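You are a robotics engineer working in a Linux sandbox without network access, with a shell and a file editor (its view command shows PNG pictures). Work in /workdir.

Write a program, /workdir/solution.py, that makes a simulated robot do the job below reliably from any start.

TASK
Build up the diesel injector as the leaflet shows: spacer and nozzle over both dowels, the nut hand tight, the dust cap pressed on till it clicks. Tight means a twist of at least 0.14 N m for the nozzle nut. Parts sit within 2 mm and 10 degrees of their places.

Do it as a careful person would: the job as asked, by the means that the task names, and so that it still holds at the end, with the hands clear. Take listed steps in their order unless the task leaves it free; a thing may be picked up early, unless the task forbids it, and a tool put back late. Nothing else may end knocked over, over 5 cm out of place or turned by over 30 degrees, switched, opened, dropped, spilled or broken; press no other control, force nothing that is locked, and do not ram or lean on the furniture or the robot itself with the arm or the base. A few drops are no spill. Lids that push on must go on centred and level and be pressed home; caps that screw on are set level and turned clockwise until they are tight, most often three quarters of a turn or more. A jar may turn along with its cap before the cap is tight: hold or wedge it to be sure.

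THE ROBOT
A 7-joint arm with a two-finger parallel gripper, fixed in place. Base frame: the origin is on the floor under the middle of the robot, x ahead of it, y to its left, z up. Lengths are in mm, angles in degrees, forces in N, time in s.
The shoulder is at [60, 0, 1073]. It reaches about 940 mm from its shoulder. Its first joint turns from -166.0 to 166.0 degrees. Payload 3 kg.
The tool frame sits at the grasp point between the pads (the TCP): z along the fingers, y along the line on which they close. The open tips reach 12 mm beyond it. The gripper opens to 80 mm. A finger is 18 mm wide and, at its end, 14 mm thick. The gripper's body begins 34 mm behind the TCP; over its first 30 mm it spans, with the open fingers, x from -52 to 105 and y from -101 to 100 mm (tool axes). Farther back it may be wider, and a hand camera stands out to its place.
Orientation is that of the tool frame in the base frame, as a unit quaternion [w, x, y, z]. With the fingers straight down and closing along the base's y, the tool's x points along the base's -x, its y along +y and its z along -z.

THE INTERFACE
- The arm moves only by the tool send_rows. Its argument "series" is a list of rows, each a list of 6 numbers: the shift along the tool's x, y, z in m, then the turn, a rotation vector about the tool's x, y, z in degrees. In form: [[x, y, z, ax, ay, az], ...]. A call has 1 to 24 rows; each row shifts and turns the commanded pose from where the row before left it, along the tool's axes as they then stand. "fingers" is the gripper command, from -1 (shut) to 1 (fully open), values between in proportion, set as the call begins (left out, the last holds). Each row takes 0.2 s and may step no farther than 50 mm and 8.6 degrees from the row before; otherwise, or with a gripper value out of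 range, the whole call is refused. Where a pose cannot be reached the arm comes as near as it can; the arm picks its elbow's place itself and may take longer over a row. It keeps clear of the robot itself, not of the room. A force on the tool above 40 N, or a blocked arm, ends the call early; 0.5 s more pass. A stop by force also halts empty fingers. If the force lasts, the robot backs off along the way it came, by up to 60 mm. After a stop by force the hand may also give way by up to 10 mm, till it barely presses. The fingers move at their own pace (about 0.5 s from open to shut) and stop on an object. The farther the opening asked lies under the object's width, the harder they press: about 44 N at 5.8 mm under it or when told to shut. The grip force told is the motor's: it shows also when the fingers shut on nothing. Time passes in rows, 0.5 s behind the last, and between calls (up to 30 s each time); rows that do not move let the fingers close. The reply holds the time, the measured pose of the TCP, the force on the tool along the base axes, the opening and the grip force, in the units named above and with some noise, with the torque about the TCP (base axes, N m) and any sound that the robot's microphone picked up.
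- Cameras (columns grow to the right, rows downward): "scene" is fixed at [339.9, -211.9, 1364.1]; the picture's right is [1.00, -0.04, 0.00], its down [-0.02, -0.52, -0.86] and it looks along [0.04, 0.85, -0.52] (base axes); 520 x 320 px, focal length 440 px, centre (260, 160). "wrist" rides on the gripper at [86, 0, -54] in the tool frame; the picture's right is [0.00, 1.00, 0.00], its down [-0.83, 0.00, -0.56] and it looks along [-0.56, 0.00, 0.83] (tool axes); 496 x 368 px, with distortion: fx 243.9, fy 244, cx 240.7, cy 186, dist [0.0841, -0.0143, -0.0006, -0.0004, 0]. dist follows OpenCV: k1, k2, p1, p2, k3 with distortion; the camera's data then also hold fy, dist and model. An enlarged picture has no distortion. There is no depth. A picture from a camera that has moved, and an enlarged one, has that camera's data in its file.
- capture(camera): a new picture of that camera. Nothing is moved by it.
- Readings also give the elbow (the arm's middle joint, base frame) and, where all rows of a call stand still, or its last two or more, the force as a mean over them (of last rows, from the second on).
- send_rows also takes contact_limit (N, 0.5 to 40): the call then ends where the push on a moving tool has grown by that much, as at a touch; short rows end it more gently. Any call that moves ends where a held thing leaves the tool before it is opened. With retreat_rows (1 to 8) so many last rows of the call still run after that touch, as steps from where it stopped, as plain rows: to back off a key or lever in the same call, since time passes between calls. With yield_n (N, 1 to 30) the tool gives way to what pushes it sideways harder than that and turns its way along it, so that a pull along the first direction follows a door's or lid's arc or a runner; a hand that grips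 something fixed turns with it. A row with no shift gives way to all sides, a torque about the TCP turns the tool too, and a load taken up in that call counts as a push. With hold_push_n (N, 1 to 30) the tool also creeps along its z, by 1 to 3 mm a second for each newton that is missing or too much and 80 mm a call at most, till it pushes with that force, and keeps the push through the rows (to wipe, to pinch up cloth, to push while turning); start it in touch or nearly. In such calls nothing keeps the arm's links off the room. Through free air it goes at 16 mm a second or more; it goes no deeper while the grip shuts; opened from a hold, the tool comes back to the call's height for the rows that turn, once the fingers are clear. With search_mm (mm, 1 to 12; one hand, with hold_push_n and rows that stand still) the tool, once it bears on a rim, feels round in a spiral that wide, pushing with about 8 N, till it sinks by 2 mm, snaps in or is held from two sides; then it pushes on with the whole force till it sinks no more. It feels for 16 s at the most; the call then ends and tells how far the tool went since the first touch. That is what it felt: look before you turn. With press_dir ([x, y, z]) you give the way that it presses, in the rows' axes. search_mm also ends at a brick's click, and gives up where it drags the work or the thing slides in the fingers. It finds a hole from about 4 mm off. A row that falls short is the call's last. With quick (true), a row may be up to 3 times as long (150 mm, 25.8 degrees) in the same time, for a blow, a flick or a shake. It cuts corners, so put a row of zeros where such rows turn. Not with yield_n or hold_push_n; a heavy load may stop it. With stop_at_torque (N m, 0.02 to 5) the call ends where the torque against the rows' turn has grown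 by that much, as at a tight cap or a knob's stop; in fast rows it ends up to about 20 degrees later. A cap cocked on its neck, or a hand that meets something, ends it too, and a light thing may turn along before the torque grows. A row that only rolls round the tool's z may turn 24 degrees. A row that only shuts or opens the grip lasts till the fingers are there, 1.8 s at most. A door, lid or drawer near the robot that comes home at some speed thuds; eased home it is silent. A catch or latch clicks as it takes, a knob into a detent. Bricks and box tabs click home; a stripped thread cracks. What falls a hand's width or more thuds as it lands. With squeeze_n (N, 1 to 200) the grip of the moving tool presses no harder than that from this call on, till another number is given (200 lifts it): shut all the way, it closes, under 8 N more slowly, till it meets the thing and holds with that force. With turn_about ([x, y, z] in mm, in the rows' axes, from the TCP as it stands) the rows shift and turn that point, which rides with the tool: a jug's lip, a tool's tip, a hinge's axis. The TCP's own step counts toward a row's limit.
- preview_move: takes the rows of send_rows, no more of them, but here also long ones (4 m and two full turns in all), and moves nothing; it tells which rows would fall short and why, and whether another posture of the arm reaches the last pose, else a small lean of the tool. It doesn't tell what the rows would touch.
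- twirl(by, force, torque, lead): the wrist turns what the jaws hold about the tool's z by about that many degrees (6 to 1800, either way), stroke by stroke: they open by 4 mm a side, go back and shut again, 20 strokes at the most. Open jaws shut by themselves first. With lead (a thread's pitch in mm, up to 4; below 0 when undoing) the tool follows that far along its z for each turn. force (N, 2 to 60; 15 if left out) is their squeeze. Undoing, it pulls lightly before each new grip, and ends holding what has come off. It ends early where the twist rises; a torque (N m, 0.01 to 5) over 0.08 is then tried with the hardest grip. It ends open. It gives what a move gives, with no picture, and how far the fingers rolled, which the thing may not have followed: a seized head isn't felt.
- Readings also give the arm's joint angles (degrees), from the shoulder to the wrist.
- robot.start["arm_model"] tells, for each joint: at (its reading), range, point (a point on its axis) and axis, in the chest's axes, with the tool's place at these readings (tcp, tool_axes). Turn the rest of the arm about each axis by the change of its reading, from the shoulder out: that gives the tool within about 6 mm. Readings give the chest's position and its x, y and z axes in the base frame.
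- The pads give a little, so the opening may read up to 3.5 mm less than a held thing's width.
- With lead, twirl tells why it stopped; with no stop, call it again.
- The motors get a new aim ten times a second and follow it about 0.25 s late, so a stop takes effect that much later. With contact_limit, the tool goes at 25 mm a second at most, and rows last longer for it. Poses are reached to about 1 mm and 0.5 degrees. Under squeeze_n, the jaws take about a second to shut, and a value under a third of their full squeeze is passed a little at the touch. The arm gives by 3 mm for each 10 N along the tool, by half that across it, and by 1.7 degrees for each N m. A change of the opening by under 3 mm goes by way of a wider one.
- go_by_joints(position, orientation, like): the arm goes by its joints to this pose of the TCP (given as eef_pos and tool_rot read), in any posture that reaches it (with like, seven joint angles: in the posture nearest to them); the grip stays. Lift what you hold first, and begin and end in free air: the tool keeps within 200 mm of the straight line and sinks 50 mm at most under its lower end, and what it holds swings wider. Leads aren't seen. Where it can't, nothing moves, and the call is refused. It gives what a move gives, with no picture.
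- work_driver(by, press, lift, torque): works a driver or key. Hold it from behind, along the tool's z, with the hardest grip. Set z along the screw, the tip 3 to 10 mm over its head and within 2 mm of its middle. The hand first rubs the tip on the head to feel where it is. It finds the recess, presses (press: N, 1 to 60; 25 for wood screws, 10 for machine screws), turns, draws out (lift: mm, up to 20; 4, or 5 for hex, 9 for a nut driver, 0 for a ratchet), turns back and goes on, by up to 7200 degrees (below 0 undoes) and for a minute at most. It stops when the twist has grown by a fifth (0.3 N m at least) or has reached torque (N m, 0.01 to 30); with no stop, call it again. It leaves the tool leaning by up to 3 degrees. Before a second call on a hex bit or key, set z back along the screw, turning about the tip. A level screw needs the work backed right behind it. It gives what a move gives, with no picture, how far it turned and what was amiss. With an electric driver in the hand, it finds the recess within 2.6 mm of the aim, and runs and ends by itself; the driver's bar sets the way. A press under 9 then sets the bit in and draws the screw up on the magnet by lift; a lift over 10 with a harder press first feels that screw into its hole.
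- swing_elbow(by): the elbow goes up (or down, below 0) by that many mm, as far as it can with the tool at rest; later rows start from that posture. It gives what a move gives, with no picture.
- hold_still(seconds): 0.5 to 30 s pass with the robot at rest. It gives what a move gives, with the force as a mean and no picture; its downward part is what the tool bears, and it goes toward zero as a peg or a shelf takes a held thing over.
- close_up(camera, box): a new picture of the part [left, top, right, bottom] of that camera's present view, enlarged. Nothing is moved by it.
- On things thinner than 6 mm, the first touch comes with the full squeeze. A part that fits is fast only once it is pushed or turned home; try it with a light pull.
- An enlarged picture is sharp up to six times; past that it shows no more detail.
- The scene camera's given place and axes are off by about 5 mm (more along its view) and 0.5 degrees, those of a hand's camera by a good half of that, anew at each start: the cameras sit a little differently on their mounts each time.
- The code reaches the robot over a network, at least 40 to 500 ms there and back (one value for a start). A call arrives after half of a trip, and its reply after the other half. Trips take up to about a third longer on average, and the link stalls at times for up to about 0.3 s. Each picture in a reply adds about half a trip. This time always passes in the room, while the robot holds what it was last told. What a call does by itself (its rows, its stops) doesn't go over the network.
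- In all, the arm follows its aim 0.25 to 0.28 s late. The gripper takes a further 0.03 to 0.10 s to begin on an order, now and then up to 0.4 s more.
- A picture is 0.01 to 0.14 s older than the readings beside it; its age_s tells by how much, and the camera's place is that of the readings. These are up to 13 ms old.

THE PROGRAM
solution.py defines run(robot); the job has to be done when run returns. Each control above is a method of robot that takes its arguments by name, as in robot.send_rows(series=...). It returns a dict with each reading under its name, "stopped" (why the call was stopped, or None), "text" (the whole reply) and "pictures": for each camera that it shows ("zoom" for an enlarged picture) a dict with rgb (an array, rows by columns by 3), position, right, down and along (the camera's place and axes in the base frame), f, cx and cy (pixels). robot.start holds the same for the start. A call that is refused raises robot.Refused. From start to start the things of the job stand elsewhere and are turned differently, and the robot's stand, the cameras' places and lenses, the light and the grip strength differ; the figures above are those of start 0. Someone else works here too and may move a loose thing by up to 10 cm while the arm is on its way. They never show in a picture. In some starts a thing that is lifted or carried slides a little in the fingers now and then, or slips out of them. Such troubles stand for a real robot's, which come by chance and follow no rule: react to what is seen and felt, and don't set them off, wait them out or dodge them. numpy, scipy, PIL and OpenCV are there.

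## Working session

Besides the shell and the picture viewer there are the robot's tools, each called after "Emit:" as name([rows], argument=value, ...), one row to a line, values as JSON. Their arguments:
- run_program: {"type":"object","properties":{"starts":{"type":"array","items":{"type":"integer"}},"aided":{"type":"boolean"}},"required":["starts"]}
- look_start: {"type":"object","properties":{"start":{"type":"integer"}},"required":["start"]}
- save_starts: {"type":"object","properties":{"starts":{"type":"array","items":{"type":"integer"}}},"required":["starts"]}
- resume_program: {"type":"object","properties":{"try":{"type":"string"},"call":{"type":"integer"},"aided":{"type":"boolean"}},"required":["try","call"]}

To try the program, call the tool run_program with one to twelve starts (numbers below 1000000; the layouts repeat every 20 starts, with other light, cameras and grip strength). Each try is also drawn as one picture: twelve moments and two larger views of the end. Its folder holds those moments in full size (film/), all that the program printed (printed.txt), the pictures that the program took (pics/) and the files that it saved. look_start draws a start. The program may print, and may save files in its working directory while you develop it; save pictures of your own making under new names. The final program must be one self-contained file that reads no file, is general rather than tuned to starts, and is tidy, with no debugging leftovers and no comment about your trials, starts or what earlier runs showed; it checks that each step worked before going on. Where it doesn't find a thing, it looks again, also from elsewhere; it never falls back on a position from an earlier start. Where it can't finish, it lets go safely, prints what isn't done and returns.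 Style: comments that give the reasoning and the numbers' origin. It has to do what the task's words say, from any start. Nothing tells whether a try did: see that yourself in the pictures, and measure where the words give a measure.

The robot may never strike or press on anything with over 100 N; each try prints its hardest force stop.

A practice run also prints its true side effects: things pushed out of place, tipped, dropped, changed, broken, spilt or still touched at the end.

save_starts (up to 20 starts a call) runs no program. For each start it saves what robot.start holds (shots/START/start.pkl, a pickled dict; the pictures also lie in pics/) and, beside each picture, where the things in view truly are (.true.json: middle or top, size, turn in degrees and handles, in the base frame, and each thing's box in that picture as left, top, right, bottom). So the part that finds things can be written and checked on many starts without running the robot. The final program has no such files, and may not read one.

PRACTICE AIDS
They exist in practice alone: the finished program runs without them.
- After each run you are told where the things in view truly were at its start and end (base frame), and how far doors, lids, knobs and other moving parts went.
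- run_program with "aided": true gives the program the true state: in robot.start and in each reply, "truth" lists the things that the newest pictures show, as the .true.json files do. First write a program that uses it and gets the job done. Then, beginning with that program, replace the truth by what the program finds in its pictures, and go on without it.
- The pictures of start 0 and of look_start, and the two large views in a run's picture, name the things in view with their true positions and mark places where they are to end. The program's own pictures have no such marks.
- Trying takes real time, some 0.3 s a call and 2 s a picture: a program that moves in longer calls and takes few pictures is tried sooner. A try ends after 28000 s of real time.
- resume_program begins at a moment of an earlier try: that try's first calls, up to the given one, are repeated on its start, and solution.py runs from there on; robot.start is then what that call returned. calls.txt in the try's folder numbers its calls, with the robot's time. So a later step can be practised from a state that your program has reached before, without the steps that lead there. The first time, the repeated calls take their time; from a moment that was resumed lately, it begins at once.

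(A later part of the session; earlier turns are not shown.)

```bash
cd /workdir; cut -c1-420 runs/017_start1/log.txt | head -150
```

```text
LS [655.07  69.78 846.19] 90.4 [-0.04 -2.3  -4.43] 6 0.22065429795875113
  id [581. 386. 752.] [(0.89, 'spacer', 0), (0.67, 'spacer', 94), (0.54, 'nozzle', 0)]
  id [761. 158. 752.] [(0.88, 'nozzle', 0), (0.58, 'nozzle', 93), (0.38, 'dust cap', 79)]
  id [505. -11. 752.] [(0.94, 'dust cap', 0), (0.63, 'dust cap', 180), (0.4, 'nut', 180)]
  id [421. 131. 752.] [(0.54, 'nut', 180), (0.44, 'nut', 90), (0.18, 'nut', 0)]
  id [419. -94. 752.] [(0.51, 'nut', 180), (0.29, 'nut', 92), (0.23, 'nut', 0)]
  id [420. 355. 752.] [(0.44, 'nut', 180), (0.3, 'nut', 93), (0.23, 'nut', 0)]
  id [619. 129. 752.] [(0.39, 'nut', 102), (0.32, 'nut', 0), (0.29, 'nut', 180)]
  id [690. 126. 752.] [(0.43, 'nut', 101), (0.33, 'nut', 180), (0.32, 'nut', 0)]
  id [655.  60. 752.] [(0.48, 'nut', 180), (0.36, 'nut', 91), (0.26, 'nut', 0)]
  id [ 564. -191.  752.] [(0.41, 'nut', 99), (0.19, 'nut', 180), (0.17, 'nut', 0)]
  id [719.  49. 752.] [(0.64, 'nut', 0), (0.49, 'nut', 180), (0.34, 'nut', 90)]
  id [618.   4. 752.] [(0.41, 'nut', 105), (0.26, 'nut', 0), (0.24, 'nut', 180)]
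  id [425.   8. 752.] [(0.52, 'nut', 180), (0.22, 'nut', 89), (0.16, 'nut', 0)]
  id [567. 328. 752.] [(0.25, 'nut', 100), (0.2, 'nut', 180), (0.18, 'nut', 0)]
  id [691.   8. 752.] [(0.45, 'nut', 102), (0.33, 'nut', 0), (0.28, 'nut', 180)]
  id [713. 106. 752.] [(0.45, 'nut', 93), (0.26, 'nut', 180), (0.14, 'nut', 0)]
  id [692.  60. 752.] [(0.49, 'nut', 180), (0.45, 'nut', 90), (0.35, 'nut', 0)]
  id [717. 228. 752.] [(0.38, 'nut', 99), (0.18, 'nut', 180), (0.14, 'nut', 0)]
  id [718. -90. 752.] [(0.34, 'nut', 97), (0.18, 'nut', 180), (0.16, 'nut', 0)]
  id [ 720. -192.  752.] [(0.35, 'nut', 94), (0.12, 'nut', 180), (0.11, 'nut', 0)]
  id [562. -90. 752.] [(0.38, 'nut', 99), (0.28, 'nut', 180), (0.16, 'nut', 0)]
  id [564. 226. 752.] [(0.44, 'nut', 106), (0.27, 'nut', 180), (0.16, 'nut', 0)]
  id [643. 105. 752.] [(0.4, 'nut', 180), (0.42, 'nut', 97), (0.3, 'nut', 0)]
  id [714. 327. 752.] [(0.32, 'nut', 99), (0.12, 'nut', 0), (0.06, 'nut', 180)]
survey 38.4 [('spacer', 0.89, [579.0, 394.0, 744.0], 0), ('nozzle', 0.88, [770.0, 162.0, 759.0], 0), ('dust cap', 0.94, [515.0, -9.0, 753.0], 0), ('nut', 0.64, [740.0, 46.0, 762.0], 0)]
choose 23.5 34.0 wrist 45 lean 0
  id [579. 394. 744.] [(0.94, 'spacer', 0), (0.62, 'spacer', 100)]
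above 0.94 [-0.87  3.44  0.83]
near 0.97 [577.65 397.46 740.18] 19.3 floor 740.2
grip 17.2 [ 0.34  0.1  13.22]
held 0.8 0.8 [ 0.09  0.42 13.77] [ 0.24 -0.16  6.24]
held 0.82 0.82 [ 0.24  0.39 13.72] [0.07 0.07 0.2 ]
settled [-0.19 -0.2  -0.21]
  > send_rows 148.2 stopped in row 13: the force on the tool changed by as much as was asked; the commanded pose now lies on the row's line, as far along as the tool got None [-0.9, 0.4, 1.1] 17.1
down [-0.29 -0.3  -0.41] [-0.9  0.4  1.1]
held 0.57 0.57 [-0.29  0.39 13.54] [ 0.07 -0.32  0.22]
height -0.23
on injector spacer 0.67 [-0.07  0.37 -0.28] 0.2 0.1
DONE spacer 152.7
  id [762.  44. 752.] [(0.63, 'nut', 0), (0.53, 'dust cap', 180), (0.51, 'nut', 180)]
  id [761. 158. 752.] [(0.88, 'nozzle', 0), (0.57, 'nozzle', 94), (0.36, 'dust cap', 80)]
  id [505. -12. 752.] [(0.93, 'dust cap', 0), (0.58, 'dust cap', 180), (0.38, 'nut', 0)]
  id [421. 133. 752.] [(0.55, 'nut', 180), (0.44, 'nut', 90), (0.18, 'nut', 0)]
  id [419. -95. 752.] [(0.51, 'nut', 180), (0.46, 'nut', 90), (0.21, 'nut', 0)]
  id [420. 356. 752.] [(0.48, 'nut', 180), (0.36, 'nut', 95), (0.23, 'nut', 0)]
  id [717.  55. 752.] [(0.55, 'nut', 180), (0.39, 'nut', 95), (0.37, 'nut', 0)]
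  id [619. 129. 752.] [(0.39, 'nut', 104), (0.31, 'nut', 180), (0.31, 'nut', 0)]
  id [655.  58. 752.] [(0.48, 'nut', 180), (0.36, 'nut', 92), (0.27, 'nut', 0)]
  id [690. 126. 752.] [(0.44, 'nut', 93), (0.36, 'nut', 180), (0.31, 'nut', 0)]
  id [ 565. -191.  752.] [(0.37, 'nut', 95), (0.21, 'nut', 180), (0.18, 'nut', 0)]
  id [618.   4. 752.] [(0.39, 'nut', 102), (0.28, 'nut', 0), (0.25, 'nut', 180)]
  id [425.   8. 752.] [(0.49, 'nut', 180), (0.24, 'nut', 93), (0.15, 'nut', 0)]
  id [567. 328. 752.] [(0.44, 'nut', 101), (0.21, 'nut', 180), (0.17, 'nut', 0)]
  id [691.  20. 752.] [(0.44, 'nut', 103), (0.37, 'nut', 180), (0.32, 'nut', 0)]
  id [719. 228. 752.] [(0.36, 'nut', 96), (0.2, 'nut', 180), (0.13, 'nut', 0)]
  id [718. -90. 752.] [(0.34, 'nut', 96), (0.19, 'nut', 180), (0.16, 'nut', 0)]
  id [714. 106. 752.] [(0.33, 'nut', 95), (0.26, 'nut', 180), (0.13, 'nut', 0)]
  id [ 720. -192.  752.] [(0.32, 'nut', 98), (0.13, 'nut', 0), (0.12, 'nut', 180)]
  id [668. 104. 752.] [(0.42, 'nut', 95), (0.41, 'nut', 180), (0.29, 'nut', 0)]
  id [563. -90. 752.] [(0.43, 'nut', 102), (0.28, 'nut', 180), (0.17, 'nut', 0)]
  id [644. 103. 752.] [(0.4, 'nut', 97), (0.38, 'nut', 180), (0.31, 'nut', 0)]
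  id [565. 225. 752.] [(0.41, 'nut', 105), (0.26, 'nut', 180), (0.16, 'nut', 0)]
  id [715. 326. 752.] [(0.32, 'nut', 95), (0.12, 'nut', 0), (0.07, 'nut', 180)]
survey 161.7 [('nut', 0.63, [740.0, 45.0, 762.0], 0), ('nozzle', 0.88, [770.0, 161.0, 759.0], 0), ('dust cap', 0.93, [515.0, -9.0, 753.0], 0)]
choose 8.4 22.0 wrist -2 lean 12
  id [770. 161. 759.] [(0.92, 'nozzle', 0), (0.35, 'nozzle', 91)]
above 0.92 [-1.43  2.92 -0.  ]
near 0.88 [768.5  164.32 740.12] 18.4 floor 740.2
grip 17.2 [ 3.09  0.22 14.25]
held -0.06 0.26 [26.04  7.09  9.11] [ 0.49 24.07 -1.91]
choose 17.1 32.8 wrist 47 lean 10
put down [514.93 118.73 755.07] 1.973187820305121
  > send_rows 259.6 stopped in row 4: the force on the tool changed by as much as was asked; the commanded pose now lies on the row's line, as far along as the tool got None [-0.5, 0.0, 0.6] 7.6
  id [512. 115. 752.] [(0.89, 'nozzle', 0), (0.64, 'dust cap', 180), (0.59, 'dust cap', 0)]
  id [505. -12. 752.] [(0.93, 'dust cap', 0), (0.59, 'dust cap', 180), (0.43, 'nut', 180)]
  id [421. 133. 752.] [(0.56, 'nut', 180), (0.42, 'nut', 90), (0.32, 'nut', 0)]
  id [419. -94. 752.] [(0.51, 'nut', 180), (0.46, 'nut', 90), (0.21, 'nut', 0)]
  id [421. 356. 752.] [(0.46, 'nut', 180), (0.36, 'nut', 90), (0.24, 'nut', 0)]
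  id [721.  58. 752.] [(0.6, 'nut', 0), (0.56, 'nut', 180), (0.38, 'nut', 95)]
  id [619. 129. 752.] [(0.4, 'nut', 102), (0.31, 'nut', 0), (0.3, 'nut', 180)]
  id [692. 126. 752.] [(0.44, 'nut', 93), (0.39, 'nut', 180), (0.32, 'nut', 0)]
  id [655.  60. 752.] [(0.48, 'nut', 180), (0.38, 'nut', 93), (0.27, 'nut', 0)]
  id [ 564. -191.  752.] [(0.36, 'nut', 100), (0.21, 'nut', 180), (0.17, 'nut', 0)]
  id [617.   4. 752.] [(0.32, 'nut', 95), (0.27, 'nut', 0), (0.23, 'nut', 180)]
  id [567. 328. 752.] [(0.42, 'nut', 99), (0.2, 'nut', 180), (0.15, 'nut', 0)]
  id [425.   8. 752.] [(0.49, 'nut', 180), (0.23, 'nut', 92), (0.15, 'nut', 0)]
  id [693.  20. 752.] [(0.45, 'nut', 102), (0.37, 'nut', 180), (0.31, 'nut', 0)]
  id [713. 109. 752.] [(0.4, 'nut', 94), (0.37, 'nut', 180), (0.13, 'nut', 0)]
  id [692.  60. 752.] [(0.51, 'nut', 180), (0.43, 'nut', 90), (0.33, 'nut', 0)]
  id [717. 228. 752.] [(0.38, 'nut', 99), (0.19, 'nut', 180), (0.13, 'nut', 0)]
  id [716. -91. 752.] [(0.35, 'nut', 97), (0.18, 'nut', 180), (0.17, 'nut', 0)]
  id [ 719. -191.  752.] [(0.34, 'nut', 92), (0.12, 'nut', 0), (0.1, 'nut', 180)]
  id [563. -90. 752.] [(0.27, 'nut', 180), (0.26, 'nut', 94), (0.16, 'nut', 0)]
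  id [564. 225. 752.] [(0.41, 'nut', 106), (0.25, 'nut', 180), (0.16, 'nut', 0)]
  id [645. 105. 752.] [(0.39, 'nut', 180), (0.4, 'nut', 96), (0.3, 'nut', 0)]
  id [714. 328. 752.] [(0.31, 'nut', 97), (0.1, 'nut', 0), (0.06, 'nut', 180)]
survey 267.7 [('nozzle', 0.89, [515.0, 116.0, 759.0], 0), ('dust cap', 0.93, [515.0, -9.0, 753.0], 0), ('nut', 0.6, [740.0, 46.0, 762.0], 0)]
choose 21.1 33.3 wrist -23 lean 0
  id [515. 116. 759.] [(0.92, 'nozzle', 0), (0.39, 'nozzle', 100)]
above 0.92 [-0.72  1.62  0.21]
near 0.93 [514.13 117.94 740.22] -109.5 floor 740.2
grip 16.6 [-0.27 -1.23 13.68]
held 0.79 0.79 [ 0.2  -0.2  13.62] [ 0.42 -0.55 -0.27]
settled [ 0.3  -0.35  0.89]
  > send_rows 350.3 stopped in row 8: the force on the tool changed by as much as was asked; the commanded pose now lies on the row's line, as far along as the tool got None [0.1, -0.4, 0.4] 16.6
down [ 0.1  -0.15 -0.11] [ 0.1 -0.4  0.4]
held 0.77 0.77 [-0.35 -0.35 13.44] [-0.01  0.11  0.02]
height 0.07
on injector nozzle 0.9 [ 0.26 -0.47 10.31] 0.7 -0.4
DONE nozzle 354.0
  id [505. -12. 752.] [(0.93, 'dust cap', 0), (0.59, 'dust cap', 180), (0.36, 'dust cap', 96)]
  id [421. 133. 752.] [(0.56, 'nut', 89), (0.55, 'nut', 180), (0.18, 'nut', 0)]
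  id [419. -95. 752.] [(0.5, 'nut', 180), (0.41, 'nut', 91), (0.23, 'nut', 0)]
  id [420. 356. 752.] [(0.47, 'nut', 180), (0.37, 'nut', 92), (0.26, 'nut', 0)]
  id [721.  55. 752.] [(0.56, 'nut', 0), (0.54, 'nut', 180), (0.35, 'nut', 95)]
  id [655.  59. 752.] [(0.48, 'nut', 180), (0.37, 'nut', 93), (0.26, 'nut', 0)]
  id [620. 129. 752.] [(0.41, 'nut', 101), (0.32, 'nut', 0), (0.27, 'nut', 180)]
  id [689. 126. 752.] [(0.44, 'nut', 93), (0.35, 'nut', 180), (0.33, 'nut', 0)]
  id [ 563. -191.  752.] [(0.37, 'nut', 94), (0.2, 'nut', 180), (0.16, 'nut', 0)]
  id [617.   4. 752.] [(0.41, 'nut', 105), (0.28, 'nut', 0), (0.24, 'nut', 180)]
  id [566. 328. 752.] [(0.34, 'nut', 98), (0.2, 'nut', 180), (0.17, 'nut', 0)]
  id [425.   8. 752.] [(0.5, 'nut', 180), (0.24, 'nut', 93), (0.16, 'nut', 0)]
  id [691.  20. 752.] [(0.46, 'nut', 102), (0.37, 'nut', 180), (0.32, 'nut', 0)]
  id [694.  58. 752.] [(0.52, 'nut', 180), (0.44, 'nut', 92), (0.31, 'nut', 0)]
  id [718. 229. 752.] [(0.38, 'nut', 99), (0.2, 'nut', 180), (0.12, 'nut', 0)]
  id [716. -91. 752.] [(0.4, 'nut', 97), (0.18, 'nut', 180), (0.16, 'nut', 0)]
  id [ 719. -191.  752.] [(0.35, 'nut', 94), (0.12, 'nut', 0), (0.11, 'nut', 180)]
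  id [704. 105. 752.] [(0.41, 'nut', 102), (0.33, 'nut', 180), (0.31, 'nut', 0)]
  id [562. -89. 752.] [(0.37, 'nut', 98), (0.26, 'nut', 180), (0.16, 'nut', 0)]
  id [642. 103. 752.] [(0.41, 'nut', 180), (0.41, 'nut', 96), (0.3, 'nut', 0)]
  id [564. 225. 752.] [(0.44, 'nut', 107), (0.24, 'nut', 180), (0.17, 'nut', 0)]
  id [667.  90. 752.] [(0.51, 'nut', 180), (0.41, 'nut', 96), (0.26, 'nut', 0)]
  id [715. 326. 752.] [(0.3, 'nut', 95), (0.12, 'nut', 0), (0.07, 'nut', 180)]
  id [747.  38. 752.] [(0.75, 'nut', 0), (0.53, 'nut', 180), (0.4, 'nut', 88)]
survey 417.7 [('dust cap', 0.93, [514.0, -9.0, 753.0], 0), ('nut', 0.75, [738.0, 44.0, 763.0], 0)]
choose 9.3 28.3 wrist 145 lean 0
  id [738.  44. 763.] [(0.77, 'nut', 0), (0.41, 'nut', 180), (0.34, 'nut', 90)]
above 0.77 [-0.63  4.5   0.26]
near 0.74 [737.48  48.65 739.91] 57.9 floor 740.2
grip 23.9 [-0.51 -0.84 36.19]
held 0.74 0.74 [-0.18 -0.48 35.57] [ 0.39  0.07 -0.42]
settled [ 0.23 -0.1   0.03]
  > send_rows 456.9 stopped in row 7: the force on the tool changed by as much as was asked; the commanded pose now lies on the row's line, as far along as the tool got None [0.1, 0.5, -0.2] 23.9
down [-0.07 -0.1   0.23] [ 0.1  0.5 -0.2]
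held 0.62 0.62 [-0.1  -0.36 35.94] [ 0.12  0.28 -0.06]
height -0.14
on injector nut 0.66 [ 0.68 -0.03 -6.33] 0.4 -8.2
twirl {'stopped': None, 'time_s': 531.8, 'eef_pos': [655.1, 70.3, 870.1], 'contact_force': [-0.1, 0.9, 0.9], 'mean force': [-0.19, -0.02, 0.01], 'torque': [-0.02, 0.0, -0.01], 'grip_width': 37.8, 'grasp_force': 0.0, 'fingers rolled': 1080.0, 'strokes': 7}
  > twirl 566.4 the twist at the wrist rose to the torque asked for None [-0.4, 0.4, 0.4] 37.7
```

```bash
cd /workdir && for s in 1 2 0; do echo == $s; grep -v '^  id' runs/017_start$s/log.txt | sed 's/: the force on the tool changed by as much as was asked; the commanded pose now lies on the row.s line, as far along as the tool got//' | cut -c1-260 | tail -n +$([ $s = 1 ] && echo 48 || echo 1) | head -90; done
```

```text
== 1
height -0.14
on injector nut 0.66 [ 0.68 -0.03 -6.33] 0.4 -8.2
twirl {'stopped': None, 'time_s': 531.8, 'eef_pos': [655.1, 70.3, 870.1], 'contact_force': [-0.1, 0.9, 0.9], 'mean force': [-0.19, -0.02, 0.01], 'torque': [-0.02, 0.0, -0.01], 'grip_width': 37.8, 'grasp_force': 0.0, 'fingers rolled': 1080.0, 'strokes': 7}
  > twirl 566.4 the twist at the wrist rose to the torque asked for None [-0.4, 0.4, 0.4] 37.7
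twirl {'stopped': 'the twist at the wrist rose to the torque asked for', 'time_s': 566.4, 'eef_pos': [655.5, 69.5, 868.9], 'contact_force': [-0.4, 0.4, 0.4], 'mean force': [0.18, -0.35, -0.02], 'torque': [0.0, -0.02, 0.02], 'grip_width': 37.7, 'grasp_force': 0
on injector nut 0.66 [ -0.37  -0.54 -12.36] 0.3 -5.9
DONE nut 569.5
survey 576.2 [('dust cap', 0.94, [515.0, -9.0, 753.0], 0)]
choose 36.8 34.0 wrist 41 lean 0
above 0.93 [-0.42  2.45  0.25]
near 0.92 [514.05  -6.81 740.18] -0.0 floor 740.2
grip 19.7 [ 0.05 -0.44 21.02]
held 0.85 0.85 [ 0.19  0.01 20.65] [ 0.44  0.31 -0.01]
settled [ 0.57 -0.37 -0.05]
  > send_rows 611.6 stopped in row 14 None [-0.2, -0.4, 2.2] 19.7
down [ 0.27 -0.17  0.05] [-0.2 -0.4  2.2]
held 0.86 0.86 [-0.07  0.1  20.93] [ 0.01 -0.07 -0.  ]
height -0.22
press [ 0.27 -0.17 -0.1 ] [-1.3 -0.3  6.4]
press [ 0.37 -0.17 -0.2 ] [-1.7 -0.2  7.1]
press [ 0.47 -0.17 -0.2 ] [-2.6 -0.3  9.2]
  > send_rows 615.9 None snap [-3.9, 1.3, 11.2] 19.7
press [-0.13 -0.07 -1.1 ] [-3.9  1.3 11.2]
on injector dust cap 0.9 [ 0.38 -0.41 26.19] 0.5 -0.0
DONE dust cap 619.8
== 2
LS [237.15 618.52 846.1 ] -45.1 [-1.37  2.49 -0.05] 6 0.2654798354472821
survey 41.3 [('nut', 0.74, [245.0, 407.0, 762.0], 0), ('spacer', 0.89, [362.0, 623.0, 745.0], 0), ('nozzle', 0.72, [182.0, 333.0, 751.0], 89), ('dust cap', 0.94, [95.0, 492.0, 753.0], 180)]
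choose 17.4 33.3 wrist -22 lean 0
above 0.93 [-0.21 -1.45 -0.51]
near 0.95 [361.18 621.38 740.02] 87.9 floor 740.1
grip 17.2 [-1.29 -0.03 12.49]
held 0.29 0.87 [-1.   -0.17 14.7 ] [ 0.21 -0.17  1.33]
held 0.87 0.87 [-0.9  -0.46 14.91] [-0.03 -0.01 -0.03]
settled [ 0.24 -0.14 -1.41]
  > send_rows 89.1 stopped in row 13 None [-0.2, 1.4, 0.9] 17.2
down [ 0.04 -0.24 -0.11] [-0.2  1.4  0.9]
held 0.66 0.66 [ 0.14 -0.41 14.32] [0.32 0.72 0.73]
height 0.48
on injector spacer 0.71 [-0.1  -0.56 -0.31] 0.3 -0.2
DONE spacer 94.4
survey 100.5 [('nut', 0.76, [246.0, 406.0, 762.0], 0), ('dust cap', 0.94, [95.0, 492.0, 753.0], 180), ('nozzle', 0.67, [101.0, 413.0, 749.0], 91)]
choose 12.8 31.2 wrist 149 lean 47
above 0.36 [ 0.36 -0.05 -2.08]
survey 176.4 [('nut', 0.77, [245.0, 407.0, 763.0], 0), ('dust cap', 0.93, [95.0, 492.0, 753.0], 180), ('nozzle', 0.75, [177.0, 338.0, 750.0], 89)]
choose 12.8 31.0 wrist 163 lean 47
above 0.36 [-7.47  7.07 -3.11]
survey 212.3 [('nozzle', 0.83, [302.0, 687.0, 759.0], 0), ('nut', 0.76, [246.0, 406.0, 762.0], 0), ('dust cap', 0.93, [96.0, 494.0, 753.0], 0)]
choose 17.8 32.8 wrist 161 lean 0
above 0.89 [-2.1  -1.83 -0.09]
near 0.92 [299.71 684.94 739.71] 146.8 floor 740.1
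grip 17.2 [ 0.31 -0.91 12.89]
  > send_rows 246.7 stopped in row 2: the force on the tool passed its limit at 40 N (the readings are from after the stop); the commanded pose is now the measured one None [0.0, 0.3, -0.9] 7.6
choose 21.1 33.8 wrist 52 lean 0
put down [186.48 470.01 753.6 ] 0.25615202898849815
  > send_rows 254.1 stopped in row 2 None [-0.1, -0.9, -0.1] 7.5
survey 262.4 [('nozzle', 0.87, [189.0, 470.0, 758.0], 0), ('nut', 0.77, [246.0, 406.0, 762.0], 0), ('dust cap', 0.93, [97.0, 493.0, 754.0], 0)]
choose 20.7 33.8 wrist 56 lean 0
above 0.9 [-2.09  0.01  0.06]
near 0.93 [187.61 469.45 740.18] 44.3 floor 740.1
grip 17.0 [ 1.14  0.44 14.52]
held 0.74 0.74 [-0.08 -0.41 17.28] [-0.3  -0.37  1.31]
held 0.77 0.77 [ 0.15 -0.51 17.24] [0.12 0.18 0.08]
settled [0.45 0.06 0.66]
  > send_rows 308.1 stopped in row 8 None [-0.6, -0.1, 0.3] 16.7
down [ 0.35 -0.34 -0.04] [-0.6 -0.1  0.3]
held 0.72 0.72 [ 0.32 -0.48 17.33] [ 0.12 -0.15  0.15]
height -0.13
on injector nozzle 0.88 [ 0.23  0.31 10.01] 0.5 -0.3
DONE nozzle 312.3
survey 318.5 [('nut', 0.76, [245.0, 406.0, 762.0], 0), ('dust cap', 0.94, [95.0, 492.0, 753.0], 180)]
choose 33.3 33.3 wrist -24 lean 0
above 0.77 [-0.62 -0.84  0.03]
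near 0.77 [244.33 405.63 740.07] 4.0 floor 740.1
grip 23.6 [-1.24  0.34 35.13]
held 0.73 0.73 [-0.69 -0.25 35.48] [0.06 0.1  0.41]
settled [-0.09  0.03 -0.28]
  > send_rows 356.8 stopped in row 6 None [0.7, -0.5, -0.3] 23.7
down [-0.09  0.23 -0.28] [ 0.7 -0.5 -0.3]
held 0.6 0.6 [-0.98 -0.01 35.48] [ 0.09 -0.25 -1.37]
height -0.29
on injector nut 0.65 [-0.32  0.45 -6.52] 0.1 6.3
twirl {'stopped': None, 'time_s': 430.7, 'eef_pos': [236.8, 618.9, 870.3], 'contact_force': [0.0, -0.2, -0.1], 'mean force': [-0.15, -0.27, 0.1], 'torque': [0.0, -0.02, -0.03], 'grip_width': 37.9, 'grasp_force': 0.1, 'stops so far': '1, the hardest at 40 N', '
  > twirl 473.0 the twist at the wrist rose to the torque asked for None [0.0, 0.3, 0.8] 37.8
twirl {'stopped': 'the twist at the wrist rose to the torque asked for', 'time_s': 473.0, 'eef_pos': [236.8, 618.3, 868.3], 'contact_force': [0.0, 0.3, 0.8], 'mean force': [0.19, -0.03, 0.12], 'torque': [0.0, 0.02, -0.01], 'grip_width': 37.8, 'grasp_force': 0.
on injector nut 0.62 [ -0.41   0.31 -12.44] 0.0 6.0
DONE nut 476.3
survey 482.6 [('dust cap', 0.94, [95.0, 492.0, 753.0], 180)]
choose 15.4 33.0 wrist 41 lean 45
above 0.94 [0.51 1.24 0.09]
near 0.94 [ 95.59 493.09 740.65] 0.0 floor 740.1
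grip 20.6 [-8.64 -0.16 20.07]
held 0.89 0.89 [-9.04 -0.4  20.36] [-0.02  0.2  -0.17]
settled [ 0.65  0.16 -0.28]
  > send_rows 522.4 stopped in row 14 None [0.0, -0.1, 0.2] 20.6
down [-0.35  0.26 -0.08] [ 0.  -0.1  0.2]
held 0.86 0.86 [-8.97 -0.4  20.48] [-0.   -0.14 -0.02]
height -0.16
press [-0.35  0.16 -0.2 ] [0.2 0.5 5. ]
press [-0.55  0.16 -0.2 ] [ 0.5 -0.1  5.9]
press [-0.35  0.36 -0.3 ] [-1.3 -0.3  7.5]
  > send_rows 527.0 None snap [0.1, -2.7, 10.6] 20.6
press [ 0.25  0.36 -1.5 ] [ 0.1 -2.7 10.6]
on injector dust cap 0.87 [-0.19  0.12 25.82] 0.1 0.0
DONE dust cap 531.2
== 0
LS [519.33 477.44 845.69] -45.4 [ 1.44  0.26 -6.38] 6 0.1974187011858007
survey 40.9 [('nut', 0.72, [387.0, 477.0, 762.0], 0), ('spacer', 0.93, [446.0, 406.0, 744.0], 0), ('nozzle', 0.88, [506.0, 625.0, 758.0], 0), ('dust cap', 0.92, [636.0, 489.0, 753.0], 0)]
choose 14.2 33.9 wrist 38 lean 0
above 0.96 [0.19 0.22 0.24]
near 0.97 [447.02 405.87 739.84] 109.9 floor 739.7
grip 16.8 [-0.29  0.12 13.16]
held 0.87 0.87 [-0.57  0.07 13.52] [-0.05 -0.44 -3.67]
settled [-0.81 -0.15 -0.21]
  > send_rows 91.1 stopped in row 13 None [-0.1, 0.7, 1.1] 16.8
down [-0.41  0.45 -0.11] [-0.1  0.7  1.1]
held 0.66 0.66 [-0.68  0.19 13.49] [-0.07 -0.16 -0.07]
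height -0.09
on injector spacer 0.71 [-0.78 -0.02 -0.07] 0.3 0.0
DONE spacer 96.1
survey 102.4 [('nut', 0.73, [387.0, 477.0, 762.0], 0), ('nozzle', 0.88, [506.0, 625.0, 758.0], 0), ('dust cap', 0.92, [636.0, 489.0, 754.0], 0)]
choose 11.2 26.4 wrist -17 lean 12
above 0.94 [0.2  0.04 0.04]
near 0.82 [505.91 624.34 740.06] 103.3 floor 739.7
grip 17.0 [ 2.61 -0.59 14.82]
held 0.35 0.76 [ 2.54  0.53 18.12] [-0.85  0.55  1.9 ]
held 0.76 0.76 [ 2.27  0.41 18.29] [ 0.09 -0.11 -0.05]
settled [-0.16  0.23  0.06]
  > send_rows 140.8 stopped in row 8 None [0.4, 0.6, 0.4] 16.8
down [ 0.24  0.53 -0.04] [0.4 0.6 0.4]
held 0.75 0.75 [ 2.55  0.41 18.23] [ 0.13 -0.07  0.16]
height -0.05
on injector nozzle 0.89 [0.   0.23 9.88] 0.5 -0.2
DONE nozzle 144.8
survey 151.3 [('nut', 0.72, [387.0, 478.0, 762.0], 0), ('dust cap', 0.92, [636.0, 489.0, 753.0], 0)]
choose 16.8 33.6 wrist 88 lean 0
above 0.75 [ 0.36 -0.33 -0.09]
near 0.79 [387.21 477.29 739.89] 50.6 floor 739.7
grip 23.9 [ 0.18 -0.92 35.1 ]
  > send_rows 178.1 stopped in row 5: the held thing left the tool; the commanded pose is now the measured one None [0.8, 0.2, 0.0] 0.3
survey 184.2 [('nut', 0.69, [366.0, 416.0, 755.0], 94), ('dust cap', 0.92, [636.0, 489.0, 754.0], 0)]
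choose 12.7 29.9 wrist 119 lean 40
above 0.66 [ 0.64  0.5  -2.84]
near 0.66 [388.97 411.94 756.74] -26.8 floor 739.7
grip 26.9 [22.83  1.83 20.17]
choose 13.4 26.0 wrist 41 lean 40
  > send_rows 275.6 stopped in row 5: the held thing left the tool; the commanded pose is now the measured one None [0.3, 0.0, -0.8] 0.1
survey 283.3 [('nut', 0.69, [366.0, 413.0, 754.0], 95), ('dust cap', 0.92, [636.0, 489.0, 754.0], 0)]
choose 12.8 30.1 wrist 119 lean 40
above 0.67 [ 0.74  0.48 -1.42]
near 0.65 [388.56 409.04 754.28] -21.6 floor 739.7
grip 26.9 [21.3   2.09 22.58]
choose 14.0 27.0 wrist 41 lean 40
  > send_rows 357.6 stopped in row 5: the held thing left the tool; the commanded pose is now the measured one None [0.2, 0.7, 0.4] 0.0
survey 366.2 [('nut', 0.63, [357.0, 413.0, 754.0], 91), ('dust cap', 0.92, [637.0, 489.0, 754.0], 0)]
choose 12.6 29.9 wrist 115 lean 40
above 0.64 [ 0.92 -0.11  0.63]
survey 442.8 [('nut', 0.66, [357.0, 413.0, 753.0], 91), ('dust cap', 0.92, [636.0, 489.0, 753.0], 0)]
choose 12.8 30.1 wrist 115 lean 40
above 0.5 [0.94 2.39 0.07]
survey 535.1 [('nut', 0.77, [357.0, 413.0, 752.0], 90), ('dust cap', 0.74, [636.0, 489.0, 753.0], 0)]
choose 13.1 30.4 wrist 115 lean 40
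above 0.52 [13.3   0.04  9.68]
survey 561.1 [('nut', 0.74, [357.0, 413.0, 753.0], 90), ('dust cap', 0.73, [636.0, 489.0, 753.0], 0)]
choose 13.0 30.3 wrist 115 lean 40
above 0.52 [13.91  1.05  9.45]
survey 585.2 [('nut', 0.66, [358.0, 412.0, 754.0], 91), ('dust cap', 0.91, [637.0, 489.0, 753.0], 0)]
choose 12.6 29.9 wrist 115 lean 40
above 0.5 [ 0.86  2.45 -0.01]
survey 657.5 [('nut', 0.65, [358.0, 412.0, 754.0], 91), ('dust cap', 0.92, [637.0, 489.0, 753.0], 0)]
choose 12.8 30.1 wrist 115 lean 40
above 0.48 [12.43 -0.03  8.41]
survey 786.3 [('dust cap', 0.93, [637.0, 489.0, 753.0], 0), ('nut', 0.65, [357.0, 413.0, 754.0], 91)]
choose 12.6 29.9 wrist 115 lean 40
above 0.49 [ 0.89  2.06 -0.18]
```

```bash
cd /workdir && grep -v '^  id' runs/017_start3/log.txt | cut -c1-200 | head -30; ls runs/017_start0/pics | wc -l; sed -n 120,215p runs/017_start0/calls.txt | tr '\n' ';'; ls runs/017_start0/pics | grep png | sed -n 30,90p | tr '\n' ' '
```

```text
LS [343.21 442.15 845.94] 135.0 [-0.66 -3.04  3.72] 6 0.25391260143851274
survey 38.7 [('nozzle', 0.9, [123.0, 455.0, 757.0], 0), ('dust cap', 0.92, [555.0, 319.0, 757.0], 0), ('nut', 0.74, [433.0, 570.0, 762.0], 0), ('spacer', 0.77, [147.0, 317.0, 749.0], 88)]
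choose 13.5 26.9 wrist -22 lean 20
above 0.62 [  2.84 -12.35   0.45]
survey 68.5 [('nozzle', 0.91, [124.0, 456.0, 757.0], 0), ('dust cap', 0.92, [555.0, 320.0, 757.0], 0), ('nut', 0.74, [433.0, 571.0, 762.0], 0), ('spacer', 0.81, [150.0, 314.0, 749.0], 90)]
choose 13.1 26.4 wrist -22 lean 20
survey 93.9 [('spacer', 0.93, [125.0, 455.0, 745.0], 0), ('nut', 0.7, [435.0, 570.0, 762.0], 0), ('dust cap', 0.85, [556.0, 319.0, 757.0], 0), ('nozzle', 0.54, [325.0, 603.0, 759.0], 0)]
choose 29.5 34.0 wrist 40 lean 0
survey 213.1 [('spacer', 0.94, [125.0, 455.0, 745.0], 0), ('dust cap', 0.86, [556.0, 319.0, 757.0], 0), ('nut', 0.73, [435.0, 570.0, 762.0], 0), ('nozzle', 0.55, [325.0, 604.0, 758.0], 0)]
choose 29.5 34.0 wrist 40 lean 0
above 0.74 [-1.25 -0.33  0.73]
near 0.76 [123.32 454.95 740.76] -85.1 floor 739.9
grip 17.3 [ 1.54  0.35 14.44]
  > send_rows 275.1 None thud [1.2, -0.1, 0.3] 0.3
survey 279.9 [('spacer', 0.94, [128.0, 463.0, 745.0], 0), ('dust cap', 0.86, [557.0, 319.0, 758.0], 0), ('nut', 0.73, [435.0, 570.0, 762.0], 0), ('nozzle', 0.55, [325.0, 604.0, 759.0], 0)]
choose 29.6 34.0 wrist 48 lean 0
above 0.75 [-1.55 -0.24  0.65]
near 0.78 [126.58 462.76 740.72] -88.1 floor 739.9
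grip 17.2 [ 1.21  1.64 14.39]
held 0.23 0.51 [ 1.75 -0.37 14.15] [ 0.02 -0.13 -0.13]
held 0.53 0.53 [ 1.64 -0.13 14.21] [-0.02 -0.07  0.16]
settled [-0.39  0.52 -0.14]
  > send_rows 361.7 stopped in row 13: the force on the tool changed by as much as was asked; the commanded pose now lies on the row's line, as far along as the tool got None [-0.2, -0.3, 0.7] 17.2
down [0.01 0.52 0.86] [-0.2 -0.3  0.7]
held 0.52 0.52 [ 1.74 -0.42 14.18] [ 0.04 -0.26 -0.4 ]
height 0.89
on injector spacer 0.56 [-0.33  0.39  1.01] 0.1 -0.3
DONE spacer 366.1
survey 373.5 [('dust cap', 0.92, [555.0, 320.0, 757.0], 0), ('nut', 0.74, [433.0, 571.0, 762.0], 0), ('nozzle', 0.73, [-20.0, 463.0, 750.0], 90)]
choose 12.8 31.3 wrist 134 lean 47
592
120 151.3 s send_rows;121 151.4 s close_up;122 154.6 s close_up;123 154.9 s close_up;124 155.2 s close_up;125 155.4 s close_up;126 155.7 s close_up;127 159.5 s close_up;128 160.8 s preview_move;129 161.9 s send_rows;130 164.9 s send_rows;131 166.2 s send_rows;132 167.0 s send_rows;133 167.1 s close_up;134 172.1 s send_rows;135 172.9 s send_rows;136 173.1 s close_up;137 174.9 s send_rows;138 176.0 s send_rows;139 178.1 s send_rows;140 179.1 s send_rows;141 182.3 s send_rows;142 183.4 s send_rows;143 184.2 s send_rows;144 184.3 s close_up;145 188.0 s close_up;146 188.3 s close_up;147 188.5 s close_up;148 188.8 s close_up;149 189.0 s close_up;150 192.3 s close_up;151 194.8 s close_up;152 197.6 s close_up;153 200.8 s close_up;154 204.1 s close_up;155 207.0 s close_up;156 209.7 s close_up;157 213.0 s close_up;158 215.5 s close_up;159 218.7 s close_up;160 222.2 s close_up;161 225.8 s close_up;162 229.2 s close_up;163 232.3 s close_up;164 235.6 s close_up;165 238.6 s close_up;166 241.2 s close_up;167 244.7 s close_up;168 247.0 s close_up;169 249.2 s close_up;170 251.3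 s close_up;171 253.6 s close_up;172 256.0 s preview_move;173 257.2 s send_rows;174 259.5 s send_rows;175 262.1 s send_rows;176 263.6 s send_rows;177 264.4 s send_rows;178 264.5 s close_up;179 269.2 s send_rows;180 270.1 s send_rows;181 270.2 s close_up;182 271.7 s send_rows;183 273.2 s send_rows;184 273.6 s preview_move;185 275.6 s send_rows;186 276.6 s send_rows;187 279.2 s send_rows;188 281.5 s send_rows;189 282.5 s send_rows;190 283.3 s send_rows;191 283.4 s close_up;192 285.8 s close_up;193 286.0 s close_up;194 286.3 s close_up;195 286.5 s close_up;196 286.7 s close_up;197 289.3 s close_up;198 292.0 s close_up;199 294.2 s close_up;200 296.4 s close_up;201 298.7 s close_up;202 301.6 s close_up;203 304.2 s close_up;204 306.1 s close_up;205 308.0 s close_up;206 310.0 s close_up;207 312.8 s close_up;208 315.9 s close_up;209 318.0 s close_up;210 320.2 s close_up;211 322.6 s close_up;212 324.6 s close_up;213 326.5 s close_up;214 328.6 s close_up;215 330.6 s close_up;103_zoom.png 104_zoom.png 105_zoom.png 113_zoom.png 116_zoom.png 124_zoom.png 128_zoom.png 133_zoom.png 138_zoom.png 144_zoom.png 145_zoom.png 146_zoom.png 147_zoom.png 148_zoom.png 149_zoom.png 150_zoom.png 157_zoom.png 161_zoom.png 170_zoom.png 171_zoom.png 172_zoom.png 173_zoom.png 174_zoom.png 175_zoom.png 176_zoom.png 178_zoom.png 179_zoom.png 180_zoom.png 181_zoom.png 183_zoom.png 184_zoom.png 185_zoom.png 186_zoom.png 188_zoom.png 189_zoom.png 190_zoom.png 191_zoom.png 193_zoom.png 194_zoom.png 195_zoom.png 196_zoom.png 197_zoom.png 199_zoom.png 200_zoom.png 201_zoom.png 202_zoom.png 210_zoom.png 213_zoom.png 224_zoom.png 225_zoom.png 226_zoom.png 227_zoom.png 228_zoom.png 229_zoom.png 230_zoom.png 232_zoom.png 233_zoom.png 234_zoom.png 235_zoom.png 236_zoom.png 237_zoom.png 
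```

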